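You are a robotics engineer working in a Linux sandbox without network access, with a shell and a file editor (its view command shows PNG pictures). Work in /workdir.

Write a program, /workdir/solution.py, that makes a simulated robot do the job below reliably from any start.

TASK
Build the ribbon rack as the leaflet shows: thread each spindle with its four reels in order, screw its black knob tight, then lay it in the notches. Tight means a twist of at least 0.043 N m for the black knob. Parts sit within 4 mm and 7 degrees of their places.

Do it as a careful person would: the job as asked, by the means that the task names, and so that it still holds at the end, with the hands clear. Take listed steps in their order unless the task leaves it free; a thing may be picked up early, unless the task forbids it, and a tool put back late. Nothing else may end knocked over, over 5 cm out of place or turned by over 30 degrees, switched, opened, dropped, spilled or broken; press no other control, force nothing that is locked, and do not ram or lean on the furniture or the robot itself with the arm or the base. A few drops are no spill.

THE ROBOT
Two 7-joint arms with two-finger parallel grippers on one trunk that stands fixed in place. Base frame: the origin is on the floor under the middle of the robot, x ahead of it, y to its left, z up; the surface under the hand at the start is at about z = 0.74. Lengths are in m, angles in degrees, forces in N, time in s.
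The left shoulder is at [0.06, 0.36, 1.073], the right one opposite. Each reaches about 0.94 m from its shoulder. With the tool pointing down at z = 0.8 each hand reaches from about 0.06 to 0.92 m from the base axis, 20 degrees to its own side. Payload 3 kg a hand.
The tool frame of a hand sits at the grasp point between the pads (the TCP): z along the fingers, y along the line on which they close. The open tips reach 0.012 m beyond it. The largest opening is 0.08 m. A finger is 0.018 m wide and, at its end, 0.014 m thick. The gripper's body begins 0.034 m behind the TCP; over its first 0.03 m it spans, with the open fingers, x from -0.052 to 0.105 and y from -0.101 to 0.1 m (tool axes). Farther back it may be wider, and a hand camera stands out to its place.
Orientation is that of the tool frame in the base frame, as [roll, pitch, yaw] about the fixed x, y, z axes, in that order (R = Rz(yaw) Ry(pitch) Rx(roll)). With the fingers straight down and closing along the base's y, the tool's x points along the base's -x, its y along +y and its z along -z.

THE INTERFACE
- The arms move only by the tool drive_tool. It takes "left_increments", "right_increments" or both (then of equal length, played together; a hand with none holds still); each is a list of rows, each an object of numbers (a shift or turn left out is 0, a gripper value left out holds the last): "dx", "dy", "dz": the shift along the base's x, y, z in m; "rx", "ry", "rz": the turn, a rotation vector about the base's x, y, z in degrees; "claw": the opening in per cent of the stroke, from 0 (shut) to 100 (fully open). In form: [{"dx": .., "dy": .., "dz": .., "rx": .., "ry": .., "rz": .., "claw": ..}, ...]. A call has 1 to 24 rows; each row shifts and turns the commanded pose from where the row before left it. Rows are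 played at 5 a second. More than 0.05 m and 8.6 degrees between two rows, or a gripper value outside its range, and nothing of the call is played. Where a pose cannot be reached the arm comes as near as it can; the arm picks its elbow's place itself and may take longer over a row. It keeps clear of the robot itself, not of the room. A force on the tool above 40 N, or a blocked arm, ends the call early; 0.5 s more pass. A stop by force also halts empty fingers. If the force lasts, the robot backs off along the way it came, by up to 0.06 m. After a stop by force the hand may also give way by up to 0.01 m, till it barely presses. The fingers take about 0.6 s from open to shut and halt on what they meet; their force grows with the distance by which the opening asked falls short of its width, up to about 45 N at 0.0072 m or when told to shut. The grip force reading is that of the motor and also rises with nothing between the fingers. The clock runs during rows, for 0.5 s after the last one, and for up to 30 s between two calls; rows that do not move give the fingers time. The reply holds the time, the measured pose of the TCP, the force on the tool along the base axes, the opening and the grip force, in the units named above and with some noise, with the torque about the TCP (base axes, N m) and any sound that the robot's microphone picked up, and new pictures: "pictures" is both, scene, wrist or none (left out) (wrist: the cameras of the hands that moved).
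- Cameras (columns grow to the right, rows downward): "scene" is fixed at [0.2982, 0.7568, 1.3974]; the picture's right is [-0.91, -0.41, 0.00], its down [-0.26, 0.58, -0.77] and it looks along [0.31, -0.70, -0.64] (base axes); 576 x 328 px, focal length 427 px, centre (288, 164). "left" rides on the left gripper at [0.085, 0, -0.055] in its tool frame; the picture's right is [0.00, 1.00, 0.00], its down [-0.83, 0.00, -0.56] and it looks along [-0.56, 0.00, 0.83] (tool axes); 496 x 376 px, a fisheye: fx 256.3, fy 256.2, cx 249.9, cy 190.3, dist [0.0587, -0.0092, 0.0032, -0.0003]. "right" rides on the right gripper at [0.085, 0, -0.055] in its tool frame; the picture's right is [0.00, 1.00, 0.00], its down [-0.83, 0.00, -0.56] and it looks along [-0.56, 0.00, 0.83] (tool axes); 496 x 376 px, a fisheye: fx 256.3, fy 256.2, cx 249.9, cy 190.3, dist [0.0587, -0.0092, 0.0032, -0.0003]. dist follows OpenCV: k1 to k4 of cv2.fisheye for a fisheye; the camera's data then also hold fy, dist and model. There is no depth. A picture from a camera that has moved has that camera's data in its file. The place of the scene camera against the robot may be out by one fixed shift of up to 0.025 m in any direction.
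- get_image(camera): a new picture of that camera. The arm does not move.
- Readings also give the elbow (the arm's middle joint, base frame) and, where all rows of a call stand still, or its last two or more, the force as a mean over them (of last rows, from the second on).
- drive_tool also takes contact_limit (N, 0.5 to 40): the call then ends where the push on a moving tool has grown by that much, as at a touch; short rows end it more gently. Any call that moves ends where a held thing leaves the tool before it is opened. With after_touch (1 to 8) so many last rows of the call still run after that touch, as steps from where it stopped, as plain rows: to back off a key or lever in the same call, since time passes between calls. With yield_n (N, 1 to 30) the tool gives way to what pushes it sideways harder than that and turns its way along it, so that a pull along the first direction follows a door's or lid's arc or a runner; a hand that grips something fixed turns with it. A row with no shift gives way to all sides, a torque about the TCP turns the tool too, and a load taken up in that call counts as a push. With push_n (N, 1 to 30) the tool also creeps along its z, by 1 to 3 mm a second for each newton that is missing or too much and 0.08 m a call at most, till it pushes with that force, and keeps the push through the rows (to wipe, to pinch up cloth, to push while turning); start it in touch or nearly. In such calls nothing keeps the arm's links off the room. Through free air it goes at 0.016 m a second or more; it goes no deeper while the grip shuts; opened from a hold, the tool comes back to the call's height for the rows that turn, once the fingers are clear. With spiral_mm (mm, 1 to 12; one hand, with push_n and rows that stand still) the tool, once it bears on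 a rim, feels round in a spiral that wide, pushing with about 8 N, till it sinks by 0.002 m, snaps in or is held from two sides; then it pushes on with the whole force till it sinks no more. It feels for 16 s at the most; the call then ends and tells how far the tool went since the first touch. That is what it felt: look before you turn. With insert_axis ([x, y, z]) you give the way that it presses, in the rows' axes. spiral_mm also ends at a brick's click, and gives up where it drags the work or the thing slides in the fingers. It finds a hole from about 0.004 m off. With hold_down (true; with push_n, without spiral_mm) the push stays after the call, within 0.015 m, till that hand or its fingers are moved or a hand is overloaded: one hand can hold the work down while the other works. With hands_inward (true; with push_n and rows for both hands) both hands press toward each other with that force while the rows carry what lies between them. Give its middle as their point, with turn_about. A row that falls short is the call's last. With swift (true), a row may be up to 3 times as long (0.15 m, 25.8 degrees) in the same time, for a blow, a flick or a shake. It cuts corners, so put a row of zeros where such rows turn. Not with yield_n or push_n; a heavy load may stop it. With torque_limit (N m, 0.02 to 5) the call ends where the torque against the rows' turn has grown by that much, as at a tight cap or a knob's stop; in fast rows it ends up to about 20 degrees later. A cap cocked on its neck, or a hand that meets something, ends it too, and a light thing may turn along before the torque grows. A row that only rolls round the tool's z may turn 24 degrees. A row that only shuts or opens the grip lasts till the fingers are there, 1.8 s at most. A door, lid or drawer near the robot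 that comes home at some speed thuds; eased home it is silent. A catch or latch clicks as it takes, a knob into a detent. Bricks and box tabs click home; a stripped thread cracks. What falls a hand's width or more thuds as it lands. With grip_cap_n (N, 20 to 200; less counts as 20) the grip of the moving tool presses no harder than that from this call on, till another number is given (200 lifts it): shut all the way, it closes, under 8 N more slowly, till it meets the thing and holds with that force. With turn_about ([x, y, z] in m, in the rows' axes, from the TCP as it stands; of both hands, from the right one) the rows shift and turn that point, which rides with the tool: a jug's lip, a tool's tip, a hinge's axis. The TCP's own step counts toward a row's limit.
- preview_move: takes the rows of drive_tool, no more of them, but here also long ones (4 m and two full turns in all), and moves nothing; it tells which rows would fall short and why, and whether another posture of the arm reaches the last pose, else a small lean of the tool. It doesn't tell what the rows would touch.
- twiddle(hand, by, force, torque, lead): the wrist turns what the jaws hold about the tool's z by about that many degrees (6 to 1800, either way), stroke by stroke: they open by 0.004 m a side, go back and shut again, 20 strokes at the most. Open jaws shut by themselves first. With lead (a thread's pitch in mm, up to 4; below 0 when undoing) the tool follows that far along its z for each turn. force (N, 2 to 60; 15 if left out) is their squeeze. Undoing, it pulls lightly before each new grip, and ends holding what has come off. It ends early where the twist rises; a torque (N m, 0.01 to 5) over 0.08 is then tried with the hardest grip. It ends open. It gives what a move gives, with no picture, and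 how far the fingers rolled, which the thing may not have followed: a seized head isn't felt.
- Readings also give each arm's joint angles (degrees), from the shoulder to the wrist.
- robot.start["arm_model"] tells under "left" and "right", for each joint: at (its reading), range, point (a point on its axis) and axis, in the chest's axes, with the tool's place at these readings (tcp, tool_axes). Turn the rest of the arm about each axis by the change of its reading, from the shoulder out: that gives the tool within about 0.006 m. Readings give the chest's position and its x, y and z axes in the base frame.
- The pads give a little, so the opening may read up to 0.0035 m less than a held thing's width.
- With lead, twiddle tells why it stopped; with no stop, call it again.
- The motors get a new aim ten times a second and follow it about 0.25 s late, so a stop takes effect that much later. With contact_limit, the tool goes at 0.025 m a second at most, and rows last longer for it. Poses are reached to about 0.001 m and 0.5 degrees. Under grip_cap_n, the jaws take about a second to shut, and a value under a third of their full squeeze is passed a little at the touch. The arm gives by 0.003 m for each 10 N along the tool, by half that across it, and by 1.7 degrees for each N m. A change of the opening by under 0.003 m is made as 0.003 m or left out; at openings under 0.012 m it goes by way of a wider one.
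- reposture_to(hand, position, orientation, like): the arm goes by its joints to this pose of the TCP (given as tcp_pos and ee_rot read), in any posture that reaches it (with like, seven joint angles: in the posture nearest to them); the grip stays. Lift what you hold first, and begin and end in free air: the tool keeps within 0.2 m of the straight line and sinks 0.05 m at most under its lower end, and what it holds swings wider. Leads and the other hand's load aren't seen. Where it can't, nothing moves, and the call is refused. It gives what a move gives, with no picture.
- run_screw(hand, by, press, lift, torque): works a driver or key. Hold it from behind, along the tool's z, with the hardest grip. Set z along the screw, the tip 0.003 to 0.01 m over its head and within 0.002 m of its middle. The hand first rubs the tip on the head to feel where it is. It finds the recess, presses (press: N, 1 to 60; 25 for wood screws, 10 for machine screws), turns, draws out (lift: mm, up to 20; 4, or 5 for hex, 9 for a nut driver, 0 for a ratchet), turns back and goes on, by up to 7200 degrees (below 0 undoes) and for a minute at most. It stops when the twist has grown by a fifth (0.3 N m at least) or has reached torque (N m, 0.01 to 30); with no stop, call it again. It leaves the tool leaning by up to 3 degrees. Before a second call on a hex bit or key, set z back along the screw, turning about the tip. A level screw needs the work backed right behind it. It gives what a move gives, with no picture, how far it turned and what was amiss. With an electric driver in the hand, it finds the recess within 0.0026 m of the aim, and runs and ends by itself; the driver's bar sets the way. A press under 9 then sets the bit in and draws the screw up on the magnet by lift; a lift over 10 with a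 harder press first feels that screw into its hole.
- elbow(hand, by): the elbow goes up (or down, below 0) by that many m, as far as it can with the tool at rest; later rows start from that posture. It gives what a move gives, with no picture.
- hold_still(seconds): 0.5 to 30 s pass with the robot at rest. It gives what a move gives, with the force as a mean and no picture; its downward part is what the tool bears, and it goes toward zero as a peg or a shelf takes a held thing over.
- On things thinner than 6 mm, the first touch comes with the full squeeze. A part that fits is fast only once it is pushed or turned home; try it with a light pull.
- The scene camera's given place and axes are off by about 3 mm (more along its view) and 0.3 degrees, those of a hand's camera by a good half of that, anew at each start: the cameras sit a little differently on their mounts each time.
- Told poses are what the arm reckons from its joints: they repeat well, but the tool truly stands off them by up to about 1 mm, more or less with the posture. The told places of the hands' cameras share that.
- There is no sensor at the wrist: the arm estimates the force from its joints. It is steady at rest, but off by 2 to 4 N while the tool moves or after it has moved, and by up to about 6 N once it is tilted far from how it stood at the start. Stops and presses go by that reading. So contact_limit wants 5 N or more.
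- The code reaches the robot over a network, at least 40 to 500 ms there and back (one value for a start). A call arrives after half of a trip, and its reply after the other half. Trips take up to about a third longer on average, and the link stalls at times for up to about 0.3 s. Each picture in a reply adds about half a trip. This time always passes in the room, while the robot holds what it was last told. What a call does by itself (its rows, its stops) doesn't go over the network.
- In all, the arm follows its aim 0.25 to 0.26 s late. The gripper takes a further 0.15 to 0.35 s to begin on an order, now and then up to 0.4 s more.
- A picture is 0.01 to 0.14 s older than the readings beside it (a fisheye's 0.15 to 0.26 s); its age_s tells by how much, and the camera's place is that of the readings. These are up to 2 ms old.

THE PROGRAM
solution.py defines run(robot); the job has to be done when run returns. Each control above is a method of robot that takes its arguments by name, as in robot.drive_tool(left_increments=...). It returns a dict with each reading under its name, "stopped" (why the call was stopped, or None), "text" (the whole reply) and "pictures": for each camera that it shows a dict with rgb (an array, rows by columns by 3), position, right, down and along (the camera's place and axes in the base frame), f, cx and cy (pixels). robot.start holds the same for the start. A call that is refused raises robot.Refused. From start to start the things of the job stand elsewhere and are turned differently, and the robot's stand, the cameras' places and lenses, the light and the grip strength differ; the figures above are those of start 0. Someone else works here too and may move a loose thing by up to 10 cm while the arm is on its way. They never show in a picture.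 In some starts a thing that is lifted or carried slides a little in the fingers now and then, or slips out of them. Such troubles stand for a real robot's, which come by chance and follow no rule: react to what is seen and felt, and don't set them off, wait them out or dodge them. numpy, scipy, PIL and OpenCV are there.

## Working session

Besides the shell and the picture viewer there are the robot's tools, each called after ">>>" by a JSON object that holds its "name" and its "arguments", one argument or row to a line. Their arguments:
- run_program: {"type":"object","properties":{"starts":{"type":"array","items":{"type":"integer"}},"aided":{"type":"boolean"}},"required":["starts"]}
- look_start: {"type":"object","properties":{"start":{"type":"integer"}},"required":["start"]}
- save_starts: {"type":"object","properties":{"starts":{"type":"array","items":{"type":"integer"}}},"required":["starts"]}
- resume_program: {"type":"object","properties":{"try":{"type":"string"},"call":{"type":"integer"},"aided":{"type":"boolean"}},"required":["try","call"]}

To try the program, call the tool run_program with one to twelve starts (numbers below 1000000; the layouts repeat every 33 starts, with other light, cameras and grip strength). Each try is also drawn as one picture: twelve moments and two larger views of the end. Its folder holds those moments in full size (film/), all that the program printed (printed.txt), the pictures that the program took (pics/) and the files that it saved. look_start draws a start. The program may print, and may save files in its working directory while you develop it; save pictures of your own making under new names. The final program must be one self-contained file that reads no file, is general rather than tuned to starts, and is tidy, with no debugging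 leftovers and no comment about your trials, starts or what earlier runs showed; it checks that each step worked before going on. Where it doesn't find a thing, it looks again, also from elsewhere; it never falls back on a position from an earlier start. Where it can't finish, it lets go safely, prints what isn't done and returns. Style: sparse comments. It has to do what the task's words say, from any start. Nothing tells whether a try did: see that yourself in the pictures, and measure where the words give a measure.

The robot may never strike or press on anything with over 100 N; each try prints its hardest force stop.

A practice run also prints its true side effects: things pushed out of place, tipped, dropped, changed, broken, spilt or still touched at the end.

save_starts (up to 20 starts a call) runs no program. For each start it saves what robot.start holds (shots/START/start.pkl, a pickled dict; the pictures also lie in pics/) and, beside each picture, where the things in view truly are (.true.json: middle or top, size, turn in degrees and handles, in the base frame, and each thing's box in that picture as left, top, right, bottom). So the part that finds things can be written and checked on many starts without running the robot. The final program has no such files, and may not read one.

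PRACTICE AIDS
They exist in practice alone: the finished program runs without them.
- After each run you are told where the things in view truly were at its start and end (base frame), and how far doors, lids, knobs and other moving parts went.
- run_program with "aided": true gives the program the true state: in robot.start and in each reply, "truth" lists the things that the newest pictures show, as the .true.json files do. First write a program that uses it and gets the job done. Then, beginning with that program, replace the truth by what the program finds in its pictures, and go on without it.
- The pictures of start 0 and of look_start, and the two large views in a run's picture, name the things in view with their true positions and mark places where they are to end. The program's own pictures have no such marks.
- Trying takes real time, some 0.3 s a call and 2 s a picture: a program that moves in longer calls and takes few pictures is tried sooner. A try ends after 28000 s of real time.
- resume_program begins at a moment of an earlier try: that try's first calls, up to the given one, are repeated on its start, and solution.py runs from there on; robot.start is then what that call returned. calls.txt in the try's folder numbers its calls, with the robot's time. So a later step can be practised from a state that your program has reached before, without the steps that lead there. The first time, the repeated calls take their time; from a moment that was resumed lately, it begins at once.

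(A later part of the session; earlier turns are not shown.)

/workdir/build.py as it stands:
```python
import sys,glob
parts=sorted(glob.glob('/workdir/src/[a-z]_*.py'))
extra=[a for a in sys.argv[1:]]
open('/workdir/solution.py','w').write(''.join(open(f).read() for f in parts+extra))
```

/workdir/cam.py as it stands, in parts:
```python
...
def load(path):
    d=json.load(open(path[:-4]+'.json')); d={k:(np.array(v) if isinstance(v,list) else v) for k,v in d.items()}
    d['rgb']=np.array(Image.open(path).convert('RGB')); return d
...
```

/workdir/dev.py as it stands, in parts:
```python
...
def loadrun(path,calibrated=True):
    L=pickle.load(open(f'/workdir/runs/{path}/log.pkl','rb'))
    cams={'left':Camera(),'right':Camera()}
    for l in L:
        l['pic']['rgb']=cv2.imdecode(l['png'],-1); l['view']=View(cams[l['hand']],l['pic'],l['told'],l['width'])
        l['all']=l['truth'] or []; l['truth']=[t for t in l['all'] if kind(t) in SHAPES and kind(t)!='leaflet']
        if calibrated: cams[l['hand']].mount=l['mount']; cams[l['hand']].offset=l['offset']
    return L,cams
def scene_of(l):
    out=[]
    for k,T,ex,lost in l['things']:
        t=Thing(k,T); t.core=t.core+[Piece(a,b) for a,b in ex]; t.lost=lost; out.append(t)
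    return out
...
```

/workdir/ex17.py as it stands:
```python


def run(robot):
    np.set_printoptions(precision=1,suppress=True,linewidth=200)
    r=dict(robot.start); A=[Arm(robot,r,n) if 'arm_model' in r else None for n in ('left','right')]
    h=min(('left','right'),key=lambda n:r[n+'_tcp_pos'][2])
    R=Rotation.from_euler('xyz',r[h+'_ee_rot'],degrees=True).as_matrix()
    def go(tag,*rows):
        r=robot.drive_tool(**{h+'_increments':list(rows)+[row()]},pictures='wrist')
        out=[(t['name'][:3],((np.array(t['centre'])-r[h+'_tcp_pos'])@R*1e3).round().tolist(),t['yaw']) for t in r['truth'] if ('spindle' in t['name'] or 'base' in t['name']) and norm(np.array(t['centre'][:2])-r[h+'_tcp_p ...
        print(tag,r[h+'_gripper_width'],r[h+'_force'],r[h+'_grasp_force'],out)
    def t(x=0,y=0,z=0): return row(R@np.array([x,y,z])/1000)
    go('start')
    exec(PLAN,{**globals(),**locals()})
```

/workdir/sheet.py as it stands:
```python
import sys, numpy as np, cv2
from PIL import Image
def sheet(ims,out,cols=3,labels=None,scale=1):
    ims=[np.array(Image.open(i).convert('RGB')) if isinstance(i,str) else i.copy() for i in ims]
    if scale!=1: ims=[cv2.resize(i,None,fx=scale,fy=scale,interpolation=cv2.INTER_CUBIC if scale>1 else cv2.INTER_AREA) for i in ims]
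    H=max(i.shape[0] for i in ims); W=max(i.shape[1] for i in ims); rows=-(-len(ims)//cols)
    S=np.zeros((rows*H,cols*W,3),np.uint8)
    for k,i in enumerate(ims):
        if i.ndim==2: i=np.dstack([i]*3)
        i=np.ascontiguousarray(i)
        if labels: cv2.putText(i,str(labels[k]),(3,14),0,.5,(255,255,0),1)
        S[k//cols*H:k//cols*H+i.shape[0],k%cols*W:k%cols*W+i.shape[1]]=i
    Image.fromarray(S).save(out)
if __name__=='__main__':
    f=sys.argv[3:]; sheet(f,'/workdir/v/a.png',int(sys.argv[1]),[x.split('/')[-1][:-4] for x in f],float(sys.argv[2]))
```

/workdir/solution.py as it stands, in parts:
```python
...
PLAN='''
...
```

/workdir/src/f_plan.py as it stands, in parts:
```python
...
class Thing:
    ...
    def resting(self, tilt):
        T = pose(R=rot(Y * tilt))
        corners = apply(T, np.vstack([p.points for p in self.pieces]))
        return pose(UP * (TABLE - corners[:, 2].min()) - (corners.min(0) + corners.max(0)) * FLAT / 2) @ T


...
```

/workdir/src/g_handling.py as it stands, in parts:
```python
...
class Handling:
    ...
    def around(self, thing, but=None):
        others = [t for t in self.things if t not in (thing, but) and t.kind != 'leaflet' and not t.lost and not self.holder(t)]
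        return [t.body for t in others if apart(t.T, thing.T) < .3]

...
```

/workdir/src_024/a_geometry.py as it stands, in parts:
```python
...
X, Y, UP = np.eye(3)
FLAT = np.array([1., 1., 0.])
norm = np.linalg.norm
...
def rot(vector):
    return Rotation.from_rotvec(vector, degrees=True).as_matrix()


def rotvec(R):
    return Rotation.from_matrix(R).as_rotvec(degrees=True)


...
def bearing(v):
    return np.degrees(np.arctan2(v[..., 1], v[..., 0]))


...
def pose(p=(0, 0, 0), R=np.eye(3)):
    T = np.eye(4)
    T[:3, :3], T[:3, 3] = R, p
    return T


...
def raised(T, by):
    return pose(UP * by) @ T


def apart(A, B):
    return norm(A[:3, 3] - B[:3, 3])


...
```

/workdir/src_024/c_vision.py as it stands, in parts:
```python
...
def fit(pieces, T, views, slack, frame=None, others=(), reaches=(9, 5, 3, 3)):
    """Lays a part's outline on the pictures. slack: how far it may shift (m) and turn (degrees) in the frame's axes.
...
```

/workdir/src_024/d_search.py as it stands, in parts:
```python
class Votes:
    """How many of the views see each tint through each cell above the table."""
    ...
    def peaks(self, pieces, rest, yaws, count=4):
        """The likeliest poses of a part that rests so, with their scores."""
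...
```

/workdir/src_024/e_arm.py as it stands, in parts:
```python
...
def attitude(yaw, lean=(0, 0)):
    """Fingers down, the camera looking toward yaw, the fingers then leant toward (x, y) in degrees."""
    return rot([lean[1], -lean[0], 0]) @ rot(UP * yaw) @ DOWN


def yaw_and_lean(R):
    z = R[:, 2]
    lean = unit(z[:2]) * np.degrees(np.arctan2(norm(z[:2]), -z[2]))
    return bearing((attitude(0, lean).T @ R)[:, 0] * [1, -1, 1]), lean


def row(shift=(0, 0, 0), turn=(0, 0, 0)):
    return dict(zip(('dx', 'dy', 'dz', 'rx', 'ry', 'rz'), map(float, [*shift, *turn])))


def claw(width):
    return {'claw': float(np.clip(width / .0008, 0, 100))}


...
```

```bash
cd /workdir; cat > t16.py <<'E'
import glob,pickle,numpy as np
for f in sorted(glob.glob('runs/0[12][7145]_start*/log.pkl')):
    if f[5:8] in('014','015'): continue
    L=pickle.load(open(f,'rb')); out=[]
    def loc(l,name):
        T=l['told']; P=[(np.array(t['centre'])-T[:3,3])@T[:3,:3]*1e3 for t in l['truth'] or [] if name in t['name']]
        return min(P,key=np.linalg.norm) if P else np.full(3,np.nan)
    rw=[l['width'] for l in L if l['tag'].endswith('pick') and .04<l['width']<.051]
    for i,l in enumerate(L):
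        if 'put_spindle/let_go' in l['tag']:
            a=L[i-1]; p=loc(a,'reel'); out.append('w%.1f x%.0f z%.1f %s'%(a['width']*1e3,p[0],p[2],'STUCK' if np.linalg.norm(loc(l,'spindle'))<25 else ''))
    if out: print(f[5:-8],'reels w %.1f-%.1f'%(min(rw)*1e3,max(rw)*1e3),out)
E
python3 t16.py
```

```text
017_start0 reels w 47.9-49.2 ['w47.9 x-11 z8.2 ', 'w48.8 x12 z8.3 ']
017_start1 reels w 47.8-49.1 ['w48.9 x12 z6.6 ', 'w48.9 x11 z7.0 ']
017_start23 reels w 47.5-49.2 ['w48.8 x11 z7.0 ', 'w48.8 x-12 z6.7 ']
017_start3 reels w 47.5-49.2 ['w49.0 x12 z8.6 ', 'w49.0 x-12 z6.5 ']
017_start9 reels w 47.5-49.2 ['w48.6 x12 z7.7 ', 'w48.6 x12 z8.3 ']
021_start10 reels w 47.5-49.1 ['w48.6 x-11 z6.4 ', 'w48.6 x-11 z6.9 ']
021_start11 reels w 48.0-49.2 ['w49.0 x10 z6.4 ', 'w48.7 x11 z6.0 ']
021_start12 reels w 48.0-49.1 ['w48.8 x12 z6.5 ', 'w48.4 x12 z7.6 ']
021_start13 reels w 47.6-49.6 ['w49.0 x10 z5.8 ', 'w48.6 x11 z4.7 ']
021_start2 reels w 47.8-49.2 ['w48.2 x11 z7.7 ', 'w48.7 x10 z7.4 ']
021_start28 reels w 47.8-49.0 ['w48.6 x12 z8.4 ', 'w48.8 x11 z7.9 ']
021_start31 reels w 47.9-49.3 ['w49.0 x11 z6.9 ', 'w48.7 x12 z6.1 ']
021_start4 reels w 47.9-49.2 ['w48.8 x-11 z8.5 ', 'w48.8 x-13 z7.2 ']
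021_start5 reels w 47.5-49.4 ['w49.1 x-12 z8.2 ', 'w49.0 x12 z6.8 ']
021_start6 reels w 47.7-49.2 ['w47.7 x-12 z8.9 ', 'w48.5 x12 z7.3 ']
021_start7 reels w 47.9-49.0 ['w48.8 x12 z7.6 ']
021_start8 reels w 47.7-49.3 ['w49.0 x-12 z7.1 ', 'w48.7 x-13 z7.7 ']
024_start10 reels w 47.5-50.0 ['w49.1 x-11 z-2.9 ', 'w48.9 x-11 z-3.5 STUCK', 'w49.1 x12 z-3.0 ']
024_start15 reels w 47.6-49.9 ['w49.1 x11 z-2.3 ', 'w48.8 x11 z-0.4 ']
024_start16 reels w 47.8-49.9 ['w48.6 x-12 z-2.2 ', 'w49.0 x12 z-1.1 ']
024_start17 reels w 48.0-50.0 ['w48.8 x10 z-1.8 ', 'w48.8 x11 z-0.9 ']
024_start18 reels w 47.9-50.0 ['w49.3 x12 z-2.5 ', 'w49.3 x-12 z-3.2 ']
024_start19 reels w 47.5-49.8 ['w49.0 x12 z-0.4 ', 'w48.6 x11 z-1.2 ']
024_start20 reels w 47.5-50.1 ['w48.9 x-12 z-2.5 ', 'w49.1 x-11 z-1.9 ']
024_start21 reels w 47.7-50.0 ['w48.6 x13 z-1.3 STUCK']
024_start22 reels w 47.4-50.0 ['w48.8 x14 z-0.6 ', 'w48.8 x11 z-2.4 ']
024_start24 reels w 47.9-50.0 ['w48.5 x12 z-2.4 ', 'w48.3 x12 z-2.7 ']
024_start7 reels w 47.7-50.0 ['w49.0 x-12 z-2.7 ', 'w49.0 x12 z-3.3 ']
025_start25 reels w 47.6-50.1 ['w48.2 x1 z-1.5 ', 'w48.7 x0 z-1.6 ']
025_start26 reels w 47.7-49.9 ['w48.6 x-1 z0.3 ', 'w48.3 x-0 z-0.2 ']
025_start27 reels w 47.5-49.7 ['w48.3 x0 z-1.1 ']
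025_start30 reels w 47.6-50.0 ['w48.3 x-1 z0.5 ', 'w48.3 x-1 z-0.2 STUCK', 'w48.3 x5 z-1.0 STUCK', 'w48.3 x1 z0.2 ']
```

```bash
cd /workdir; grep -E "\] #.* lower spindle" runs/024_start19/printed.txt | head -2 | cut -c1-100; cat > ex18.py <<'E'


def run(robot):
    np.set_printoptions(precision=1,suppress=True,linewidth=200)
    r=dict(robot.start); h=min(('left','right'),key=lambda n:r[n+'_tcp_pos'][2]); rng=np.random.default_rng(SEED)
    def tool(): return pose(r[h+'_tcp_pos'],Rotation.from_euler('xyz',r[h+'_ee_rot'],degrees=True).as_matrix())
    def D(*rows,**k): r.update(robot.drive_tool(**{h+'_increments':list(rows)},**k))
    def to(T):
        n=tool(); return [row((T[:3,3]-n[:3,3])/3,rotvec(T[:3,:3]@n[:3,:3].T)/3)]*3+[row()]
    def find(name): return np.array(min((t['centre'] for t in r['truth'] if name in t['name']),key=lambda c:norm(np.array(c)-r[h+'_tcp_pos'])))
    R=attitude(yaw_and_lean(tool()[:3,:3])[0])
    D(claw(.056),row(),row(UP*.03),row(),pictures='wrist')
    for depth,cap,xs,count in PLAN:
        ws=[]
        for n in range(count):
            c=find('orange')*FLAT+UP*.7955
            T=pose(c,R)@pose((rng.uniform(*xs)/1000,0,(rng.uniform(-1,1)-depth)/1000),rot(rng.uniform(-1.5,1.5,3)))
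            D(*to(T)); D(claw(.053),claw(0),grip_cap_n=cap); ws.append(round(r[h+'_gripper_width']*1e3,1))
            a=rng.uniform(-7,7); D(row(UP*.008),row(UP*.004,R[:,0]*a),row(),row(),row(-UP*.011),row())
            D(claw(.055),row(UP*.006,-R[:,0]*a),row(UP*.004),row())
            if find('spindle')[2]>.7995: print('STUCK',depth,cap,xs,'trial',n,ws,r[h+'_grasp_force']); return
        print('ok',depth,cap,xs,count,min(ws),max(ws))
E
cat > plan.py <<'E'
SEED=1; PLAN=[(7,200,(-3,3),30),(7,200,(-15,-9),30),(-1,20,(-3,3),30),(-1,200,(-3,3),40),(-2,200,(-15,-9),40)]
E
python3 build.py ex18.py plan.py
```

```text
[351] #59 t550 lower spindle at [0.7009 0.0256 0.7936] dz -1.9 F [-2.3 -1.1  1.8] err [ 0.8 -0.6 -2.
[374] #63 t578 lower spindle at [0.5896 0.1698 0.7397] dz -0.3 F [-1.4 -1.4  4. ] err [ 0.4 -1.2 -0.
```

>>> {"name": "resume_program", "arguments": {
  "try": "runs/024_start19",
  "call": 351,
  "aided": true
}}

```text
start 19: the program ran to its end; ended at 1680 s after 681 calls; force stops 0; side effects: none; picture: runs/029_start19/film.png
truly, at the start (base frame, m): rack base middle [0.773, 0.073, 0.747], turned 11.0 degrees; notched cheek middle [0.729, 0.357, 0.783], turned -95.0 degrees; notched cheek middle [0.724, 0.303, 0.783], turned -95.0 degrees; wooden spindle middle [0.573, 0.005, 0.807], turned -41.0 degrees; red ribbon reel middle [0.681, -0.08, 0.752], turned 138.0 degrees; orange ribbon reel middle [0.832, -0.279, 0.752], turned -178.0 degrees; yellow ribbon reel middle [0.865, -0.072, 0.752], turned 87.0 degrees; green ribbon reel middle [0.589, 0.128, 0.752], turned 12.0 degrees; wooden spindle middle [0.682, 0.215, 0.807], turned 178.0 degrees; teal ribbon reel middle [0.612, -0.277, 0.752], turned 4.0 degrees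; blue ribbon reel middle [0.584, -0.075, 0.752], turned -65.0 degrees; purple ribbon reel middle [0.724, -0.229, 0.752], turned -14.0 degrees; pink ribbon reel middle [0.863, -0.165, 0.752], turned 96.0 degrees; black knob middle [0.58, 0.067, 0.755], turned 92.0 degrees; black knob middle [0.558, 0.23, 0.755], turned 132.0 degrees; cheek block middle [0.727, 0.33, 0.748], turned -95.0 degrees
truly, at the end (base frame, m): rack base middle [0.772, 0.076, 0.747], turned 11.0 degrees; notched cheek middle [0.83, 0.087, 0.781], turned -169.0 degrees; notched cheek middle [0.714, 0.065, 0.781], turned -169.0 degrees; wooden spindle middle [0.765, 0.04, 0.796], turned 101.0 degrees; red ribbon reel middle [0.74, 0.035, 0.795], turned -79.0 degrees; orange ribbon reel middle [0.765, 0.04, 0.795], turned -79.0 degrees; yellow ribbon reel middle [0.79, 0.045, 0.795], turned 101.0 degrees; green ribbon reel middle [0.814, 0.049, 0.795], turned 100.0 degrees; wooden spindle middle [0.682, 0.215, 0.807], turned 178.0 degrees; teal ribbon reel middle [0.612, -0.277, 0.752], turned 4.0 degrees; blue ribbon reel middle [0.584, -0.075, 0.752], turned -65.0 degrees; purple ribbon reel middle [0.724, -0.229, 0.752], turned -14.0 degrees; pink ribbon reel middle [0.863, -0.165, 0.752], turned 96.0 degrees; black knob middle [0.58, 0.067, 0.755], turned 92.0 degrees; black knob middle [0.841, 0.054, 0.796], turned -79.0 degrees; leaflet middle [1.039, 0.109, 0.873], turned -97.0 degrees
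ok 7 200 (-3, 3) 30 47.5 49.0
ok 7 200 (-15, -9) 30 47.9 49.0
ok -1 20 (-3, 3) 30 48.3 49.4
ok -1 200 (-3, 3) 40 48.3 49.0
ok -2 200 (-15, -9) 40 48.3 49.0
```

```bash
cd /workdir; ls runs/024_start21 | head; sed -n '366,397p' runs/024_start21/calls.txt | tr '\n' ';'; echo; sed -n '80,90p' runs/024_start21/printed.txt | cut -c1-150; echo; sed -n '200,209p;221,226p' runs/025_start30/printed.txt | cut -c1-150
```

```text
calls.txt
film
film.png
log.pkl
pics
printed.txt
solution.py
366 544.5 s drive_tool;367 545.2 s drive_tool;368 545.3 s get_image;369 549.4 s drive_tool;370 550.2 s drive_tool;371 550.2 s get_image;372 552.5 s drive_tool;373 555.2 s reposture_to;374 560.2 s drive_tool;375 561.7 s drive_tool;376 562.5 s drive_tool;377 562.5 s get_image;378 566.0 s drive_tool;379 566.9 s drive_tool;380 567.9 s drive_tool;381 568.8 s drive_tool;382 569.8 s drive_tool;383 571.9 s drive_tool;384 573.0 s drive_tool;385 575.1 s drive_tool;386 579.3 s drive_tool;387 580.4 s drive_tool;388 581.4 s drive_tool;389 582.4 s reposture_to;390 584.8 s drive_tool;391 586.1 s drive_tool;392 586.9 s drive_tool;393 586.9 s get_image;394 589.9 s drive_tool;395 590.8 s drive_tool;396 593.4 s drive_tool;397 594.9 s drive_tool;
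    #61 g/pick spindle q 0.84 n 265 moved [0.2 0.1 0. ] err [-1.1 -0.9 -0. ]
[368] #62 t545 pick spindle right lean 0 cost 0.0 w 0.0295
    #63 grasp spindle q 0.76 moved [ 0.2 -0.7 -0.2] [ 0.2 -0.3  0. ] err [-0.3 -1.9 -1.3]
    [371] elbow [ 29.8  11.3 -64.8] -> [-27.9   2.   -5.6] stopped-big
[387] #64 t580 hand_over done
    [387] elbow [-5.6 31.5 29.7] -> [-12.7  30.7  37.8] 
    #65 grasp spindle q 0.63 moved [2.1 1.5 5.3] [ 0.  -2.1  0.4] err [ 0.4 -0.7 -0.6]
    #65 g/lower base q 0.77 n 237 moved [-0.4 -0.7  0. ] err [-0.1  0.3  0. ]
[396] #65 t593 lower spindle at [0.6549 0.1886 0.7942] dz -1.3 F [ 2.4  0.9 -0.4] err [ 0.3 -0.3 -1.6]
[400] #66 t598 seated spindle False q 0.01 n 305
Trouble: the front spindle is not in its place.

    #191 g/pick spindle q 0.84 n 263 moved [-0.1  0.4  0. ] err [-0.1 -0.5 -0. ]
[1032] #192 t1704 pick spindle right lean 0 cost 0.0 w 0.0289
    #193 grasp spindle q 0.79 moved [ 1.1 -0.2  0.7] [0.1 0.4 0. ] err [ 0.5 -0.5 -1.7]
    [1035] elbow [ 26.1   9.4 -60.5] -> [-21.6   2.  -11.6] stopped-big
    [1049] elbow [-23.   18.6  34.3] -> [-23.3  16.8  34.3] 
[1053] #194 t1744 hand_over done
    #195 grasp spindle q 0.64 moved [ 0.8 -1.1  1.1] [-0.   2.  -0.5] err [-0.4  0.9 -0.5]
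    #195 lower/hover base q 0.80 n 387 moved [-0.   0.8  0. ] err [-0.5  1.4  0. ]
[1062] #195 t1760 lower spindle at [0.5028 0.1193 0.8017] dz 0.2 F [0.2 0.4 2.2] err [-0.3 -0.1 -0.3]
[1066] #196 t1764 seated spindle False q 0.00 n 302
    #211 g/pick spindle q 0.65 n 441 moved [0.4 0.9 0. ] err [ 0.2  0.3 -0.8]
[1141] #212 t1909 pick spindle right lean 31 cost 0.0 w 0.0483
    #213 grasp spindle q 0.65 moved [ 3.8  0.6 -0.5] [ 0.  -2.5 -1. ] err [ 0.5 -0.3 -1. ]
    #213 lower/hover base q 0.58 n 476 moved [-0.4  0.6  0. ] err [0.7 0.5 0. ]
[1150] #213 t1924 lower spindle at [0.5048 0.1219 0.8012] dz -0.3 F [-0.5  0.7 -0.5] err [ 0.7 -0.3 -1.7]
[1154] #214 t1928 seated spindle False q 0.01 n 369
```

```bash
cd /workdir; grep -A1 "^BY_REELS" runs/021_start2/solution.py; cat > plan.py <<'E'
PLAN='''
def tw(x=0,y=0,z=0): return row((0,0,0),R@np.array([x,y,z]))
def test(tag):
    go(tag+' up',t(z=-5)); robot.drive_tool(**{h+'_increments':[t(z=5)]})
go('open',claw(.054))
go('d5',t(z=5)); go('d7',t(z=2)); go('u',t(z=-7)); test('d7')
go('d4',t(z=4)); go('twy',tw(y=7),tw(y=-7),tw(y=-7),tw(y=7)); go('u',t(z=-4)); test('twy')
go('d4',t(z=4)); go('open',claw(.060)); go('u',t(z=-4)); test('open')
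go('d5',t(z=5)); go('open',claw(.070)); go('u',t(z=-5)); test('open')
'''
E
python3 build.py ex17.py plan.py
```

```text
BY_REELS = [Grip(.049, grip_at(0, COLLAR + 2 * REEL, 90 + a, shift=.006).T @ pose(R=rot(UP * turn)), turn / 400 + abs(a) / 20)
            for a in (0, 15, -15) for turn in (0, 180)]
```

>>> {"name": "resume_program", "arguments": {
  "try": "runs/024_start21",
  "call": 396,
  "aided": true
}}

```text
start 21: the program ran to its end; ended at 616 s after 22 calls; force stops 0; side effects: rack reel yellow is still touched; picture: runs/030_start21/film.png
truly, at the start (base frame, m): rack base middle [0.687, 0.11, 0.747], turned -91.0 degrees; notched cheek middle [0.787, 0.319, 0.783], turned -82.0 degrees; notched cheek middle [0.795, 0.265, 0.783], turned -82.0 degrees; wooden spindle middle [0.563, 0.365, 0.807], turned 55.0 degrees; red ribbon reel middle [0.623, -0.074, 0.752], turned -140.0 degrees; orange ribbon reel middle [0.726, -0.229, 0.752], turned 180.0 degrees; yellow ribbon reel middle [0.685, -0.341, 0.752], turned 38.0 degrees; green ribbon reel middle [0.786, -0.157, 0.752], turned 176.0 degrees; wooden spindle middle [0.552, 0.269, 0.807], turned -111.0 degrees; teal ribbon reel middle [0.537, 0.014, 0.752], turned 42.0 degrees; blue ribbon reel middle [0.569, -0.205, 0.752], turned 95.0 degrees; purple ribbon reel middle [0.827, 0.099, 0.752], turned -35.0 degrees; pink ribbon reel middle [0.798, -0.059, 0.752], turned 71.0 degrees; black knob middle [0.652, 0.295, 0.755], turned 5.0 degrees; black knob middle [0.566, 0.186, 0.755], turned 12.0 degrees; cheek block middle [0.791, 0.292, 0.748], turned -82.0 degrees
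truly, at the end (base frame, m): rack base middle [0.695, 0.109, 0.747], turned -91.0 degrees; notched cheek middle [0.696, 0.167, 0.781], turned -91.0 degrees; notched cheek middle [0.695, 0.05, 0.781], turned -91.0 degrees; wooden spindle middle [0.563, 0.365, 0.807], turned 55.0 degrees; red ribbon reel middle [0.663, 0.146, 0.796], turned 175.0 degrees; orange ribbon reel middle [0.662, 0.122, 0.796], turned 1.0 degrees; yellow ribbon reel middle [0.663, 0.096, 0.797], turned 1.0 degrees; green ribbon reel middle [0.662, 0.071, 0.797], turned 175.0 degrees; wooden spindle middle [0.662, 0.121, 0.797], turned 179.0 degrees; teal ribbon reel middle [0.537, 0.014, 0.752], turned 42.0 degrees; blue ribbon reel middle [0.569, -0.205, 0.752], turned 95.0 degrees; purple ribbon reel middle [0.827, 0.099, 0.752], turned -35.0 degrees; pink ribbon reel middle [0.798, -0.059, 0.752], turned 71.0 degrees; black knob middle [0.661, 0.044, 0.798], turned 179.0 degrees; black knob middle [0.566, 0.186, 0.755], turned 12.0 degrees; cheek block middle [0.791, 0.293, 0.748], turned -83.0 degrees
start 0.0486 [2.5, 0.8, -0.3] 22.7 [('rac', [-2.0, 34.0, 46.0], -91.0), ('woo', [12.0, 0.0, -2.0], 179.0)]
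open 0.0538 [1.6, 0.5, 1.0] 0.1 [('rac', [-3.0, 35.0, 46.0], -91.0), ('woo', [12.0, 2.0, -3.0], 178.0)]
d5 0.0536 [0.7, 0.3, 4.9] 0.0 [('rac', [-2.0, 35.0, 42.0], -91.0), ('woo', [11.0, 2.0, -7.0], 179.0)]
d7 0.0534 [0.9, 0.6, 5.8] 0.0 [('rac', [-2.0, 35.0, 41.0], -91.0), ('woo', [11.0, 3.0, -7.0], 179.0)]
u 0.0536 [1.3, 0.3, 0.8] 0.1 [('rac', [-2.0, 35.0, 46.0], -91.0), ('woo', [11.0, 2.0, -3.0], 179.0)]
d7 up 0.0538 [1.2, 1.6, -2.0] 0.1 [('rac', [-2.0, 35.0, 51.0], -91.0), ('woo', [11.0, 2.0, -3.0], 178.0)]
d4 0.0536 [0.5, 0.9, 2.8] 0.0 [('rac', [-2.0, 35.0, 43.0], -91.0), ('woo', [11.0, 2.0, -6.0], 179.0)]
twy 0.0538 [0.7, -0.2, 1.7] 0.1 [('rac', [-2.0, 35.0, 43.0], -91.0), ('woo', [12.0, 2.0, -6.0], 179.0)]
u 0.0536 [2.3, -0.2, -1.3] 0.1 [('rac', [-2.0, 35.0, 46.0], -91.0), ('woo', [12.0, 2.0, -3.0], 179.0)]
twy up 0.0538 [1.2, -0.6, -2.6] 0.0 [('rac', [-3.0, 36.0, 51.0], -91.0), ('woo', [11.0, 2.0, -3.0], 178.0)]
d4 0.0536 [2.0, 1.1, 3.1] 0.0 [('rac', [-2.0, 35.0, 43.0], -91.0), ('woo', [11.0, 2.0, -6.0], 179.0)]
open 0.0591 [0.0, 1.8, 2.9] 0.1 [('rac', [-2.0, 37.0, 43.0], -91.0), ('woo', [11.0, 4.0, -6.0], 179.0)]
u 0.0593 [1.5, 0.5, -1.0] 0.1 [('rac', [-2.0, 37.0, 45.0], -91.0), ('woo', [11.0, 5.0, -3.0], 179.0)]
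open up 0.0595 [-2.0, 0.0, -0.8] 0.2 [('rac', [-3.0, 37.0, 51.0], -91.0), ('woo', [11.0, 4.0, -3.0], 177.0)]
d5 0.0593 [-0.6, 0.7, 3.8] 0.1 [('rac', [-2.0, 38.0, 42.0], -91.0), ('woo', [11.0, 5.0, -6.0], 179.0)]
open 0.0695 [-2.5, 1.2, 3.7] 0.1 [('rac', [-2.0, 43.0, 42.0], -91.0), ('woo', [11.0, 10.0, -7.0], 179.0)]
u 0.0699 [-1.1, -1.5, 0.7] 0.0 [('rac', [-2.0, 43.0, 46.0], -91.0), ('woo', [11.0, 10.0, -3.0], 179.0)]
open up 0.0699 [0.9, -1.2, -0.2] 0.1 [('rac', [-2.0, 42.0, 51.0], -91.0), ('woo', [11.0, 10.0, -3.0], 177.0)]
```

```bash
cd /workdir; cat > t17.py <<'E'
from dev import *
L,_=loadrun('025_start32'); V=[l['view'] for l in L[36:50]]
class J(Handling):
    def __init__(s): s.arms=[]
j=J(); j.things=scene_of(L[49]); t=[t for t in j.things if t.kind=='cheek'][0]; t.lost=True
print(t.T[:3,3],[ (x['centre'],x['yaw'],x.get('tilt')) for x in L[45]['truth'] if 'notched' in x['name']])
votes=Votes(V); last=t.T
for tilt in (0,90):
    t.T=t.resting(tilt)
    for sc,T in votes.peaks(*t.body,np.arange(0,360,6)):
        out=[]
        for h in (0,.012,.024):
            t.T=raised(T,h); g=h>0
            F,q,n=fit(*t.body,V,(.006,.006,.005*g,6*g,6*g,4),others=j.around(t)); out.append((F[:3,3].round(3).tolist(),round(q,2),n))
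        print(tilt,round(sc,2),T[:3,3].round(3),round(bearing(T[:3,1])),out)
E
python3 t17.py
cat > t18.py <<'E'
from dev import *
for s in (25,26,27,29,30):
    L,_=loadrun(f'025_start{s}')
    for i,l in enumerate(L):
        if l['tag'].endswith('stays') and L[i-1]['tag'].endswith('stays'):
            sp=min([t for t in scene_of(l) if t.kind=='spindle'],key=lambda t:apart(t.T,l['told'])); up=l['told'][2,3]-L[i-1]['told'][2,3]
            z=[(t['centre'][2]) for t in l['truth'] if 'spindle' in t['name'] and norm(t['centre'][:2]-sp.T[:2,3])<.01]
            print(s,i,round(up,4),z,[round(fit(sp.pieces,raised(sp.T,h),[l['view']],(1e-4,1e-4,0,0,0,0),reaches=(3,))[1],2) for h in (0,up)],
              [round(fit(sp.pieces,raised(sp.T,h),[L[i-1]['view']],(1e-4,1e-4,0,0,0,0),reaches=(3,))[1],2) for h in (0,up)],
              [round((fit(sp.pieces,raised(sp.T,h),[l['view']],(.001,.001,.005,0,0,0))[0][2,3]-sp.T[2,3])*1e3,1) for h in (0,up/2,up)])
E
python3 t18.py
```

```text
[ 0.6298 -0.0552  0.8424] [([0.633, -0.054, 0.789], 81.0, 0), ([0.622, 0.048, 0.781], -89.0, 0)]
0 0.69 [0.624 0.048 0.74 ] 180 [([0.623, 0.048, 0.74], np.float64(0.87), 410), ([0.622, 0.049, 0.745], np.float64(0.9), 979), ([0.622, 0.049, 0.745], np.float64(0.9), 972)]
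0 0.64 [ 0.632 -0.056  0.74 ] 174 [([0.632, -0.055, 0.74], np.float64(0.38), 813), ([0.633, -0.055, 0.754], np.float64(0.92), 1232), ([0.633, -0.055, 0.754], np.float64(0.92), 1232)]
90 0.33 [0.628 0.029 0.744] 180 [([0.633, 0.023, 0.744], np.float64(0.11), 434), ([0.623, 0.038, 0.759], np.float64(0.16), 988), ([0.624, 0.041, 0.763], np.float64(0.17), 949)]
90 0.31 [ 0.648 -0.033  0.744] -6 [([0.647, -0.025, 0.744], np.float64(0.73), 124), ([0.642, -0.029, 0.772], np.float64(0.13), 1397), ([0.643, -0.03, 0.774], np.float64(0.13), 1428)]
25 121 0.0072 [0.814] [np.float64(0.16), np.float64(0.57)] [np.float64(0.62), np.float64(0.11)] [np.float64(7.1), np.float64(7.1), np.float64(7.2)]
25 166 0.0067 [0.814] [np.float64(0.19), np.float64(0.66)] [np.float64(0.65), np.float64(0.13)] [np.float64(7.2), np.float64(7.2), np.float64(7.2)]
26 103 0.0058 [0.813] [np.float64(0.19), np.float64(0.53)] [np.float64(0.61), np.float64(0.16)] [np.float64(6.2), np.float64(6.3), np.float64(6.4)]
26 148 0.0069 [0.815] [np.float64(0.18), np.float64(0.62)] [np.float64(0.63), np.float64(0.11)] [np.float64(8.5), np.float64(8.5), np.float64(8.6)]
27 89 0.0063 [0.813] [np.float64(0.22), np.float64(0.67)] [np.float64(0.68), np.float64(0.12)] [np.float64(6.1), np.float64(6.1), np.float64(6.2)]
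27 134 0.0065 [0.813] [np.float64(0.21), np.float64(0.59)] [np.float64(0.6), np.float64(0.14)] [np.float64(7.1), np.float64(7.2), np.float64(7.3)]
29 121 0.0059 [0.813] [np.float64(0.28), np.float64(0.61)] [np.float64(0.68), np.float64(0.15)] [np.float64(6.5), np.float64(6.5), np.float64(6.6)]
30 136 0.0058 [0.813] [np.float64(0.22), np.float64(0.58)] [np.float64(0.6), np.float64(0.19)] [np.float64(6.5), np.float64(6.5), np.float64(6.6)]
30 181 0.0067 [0.813] [np.float64(0.15), np.float64(0.62)] [np.float64(0.67), np.float64(0.14)] [np.float64(6.9), np.float64(7.0), np.float64(7.1)]
```

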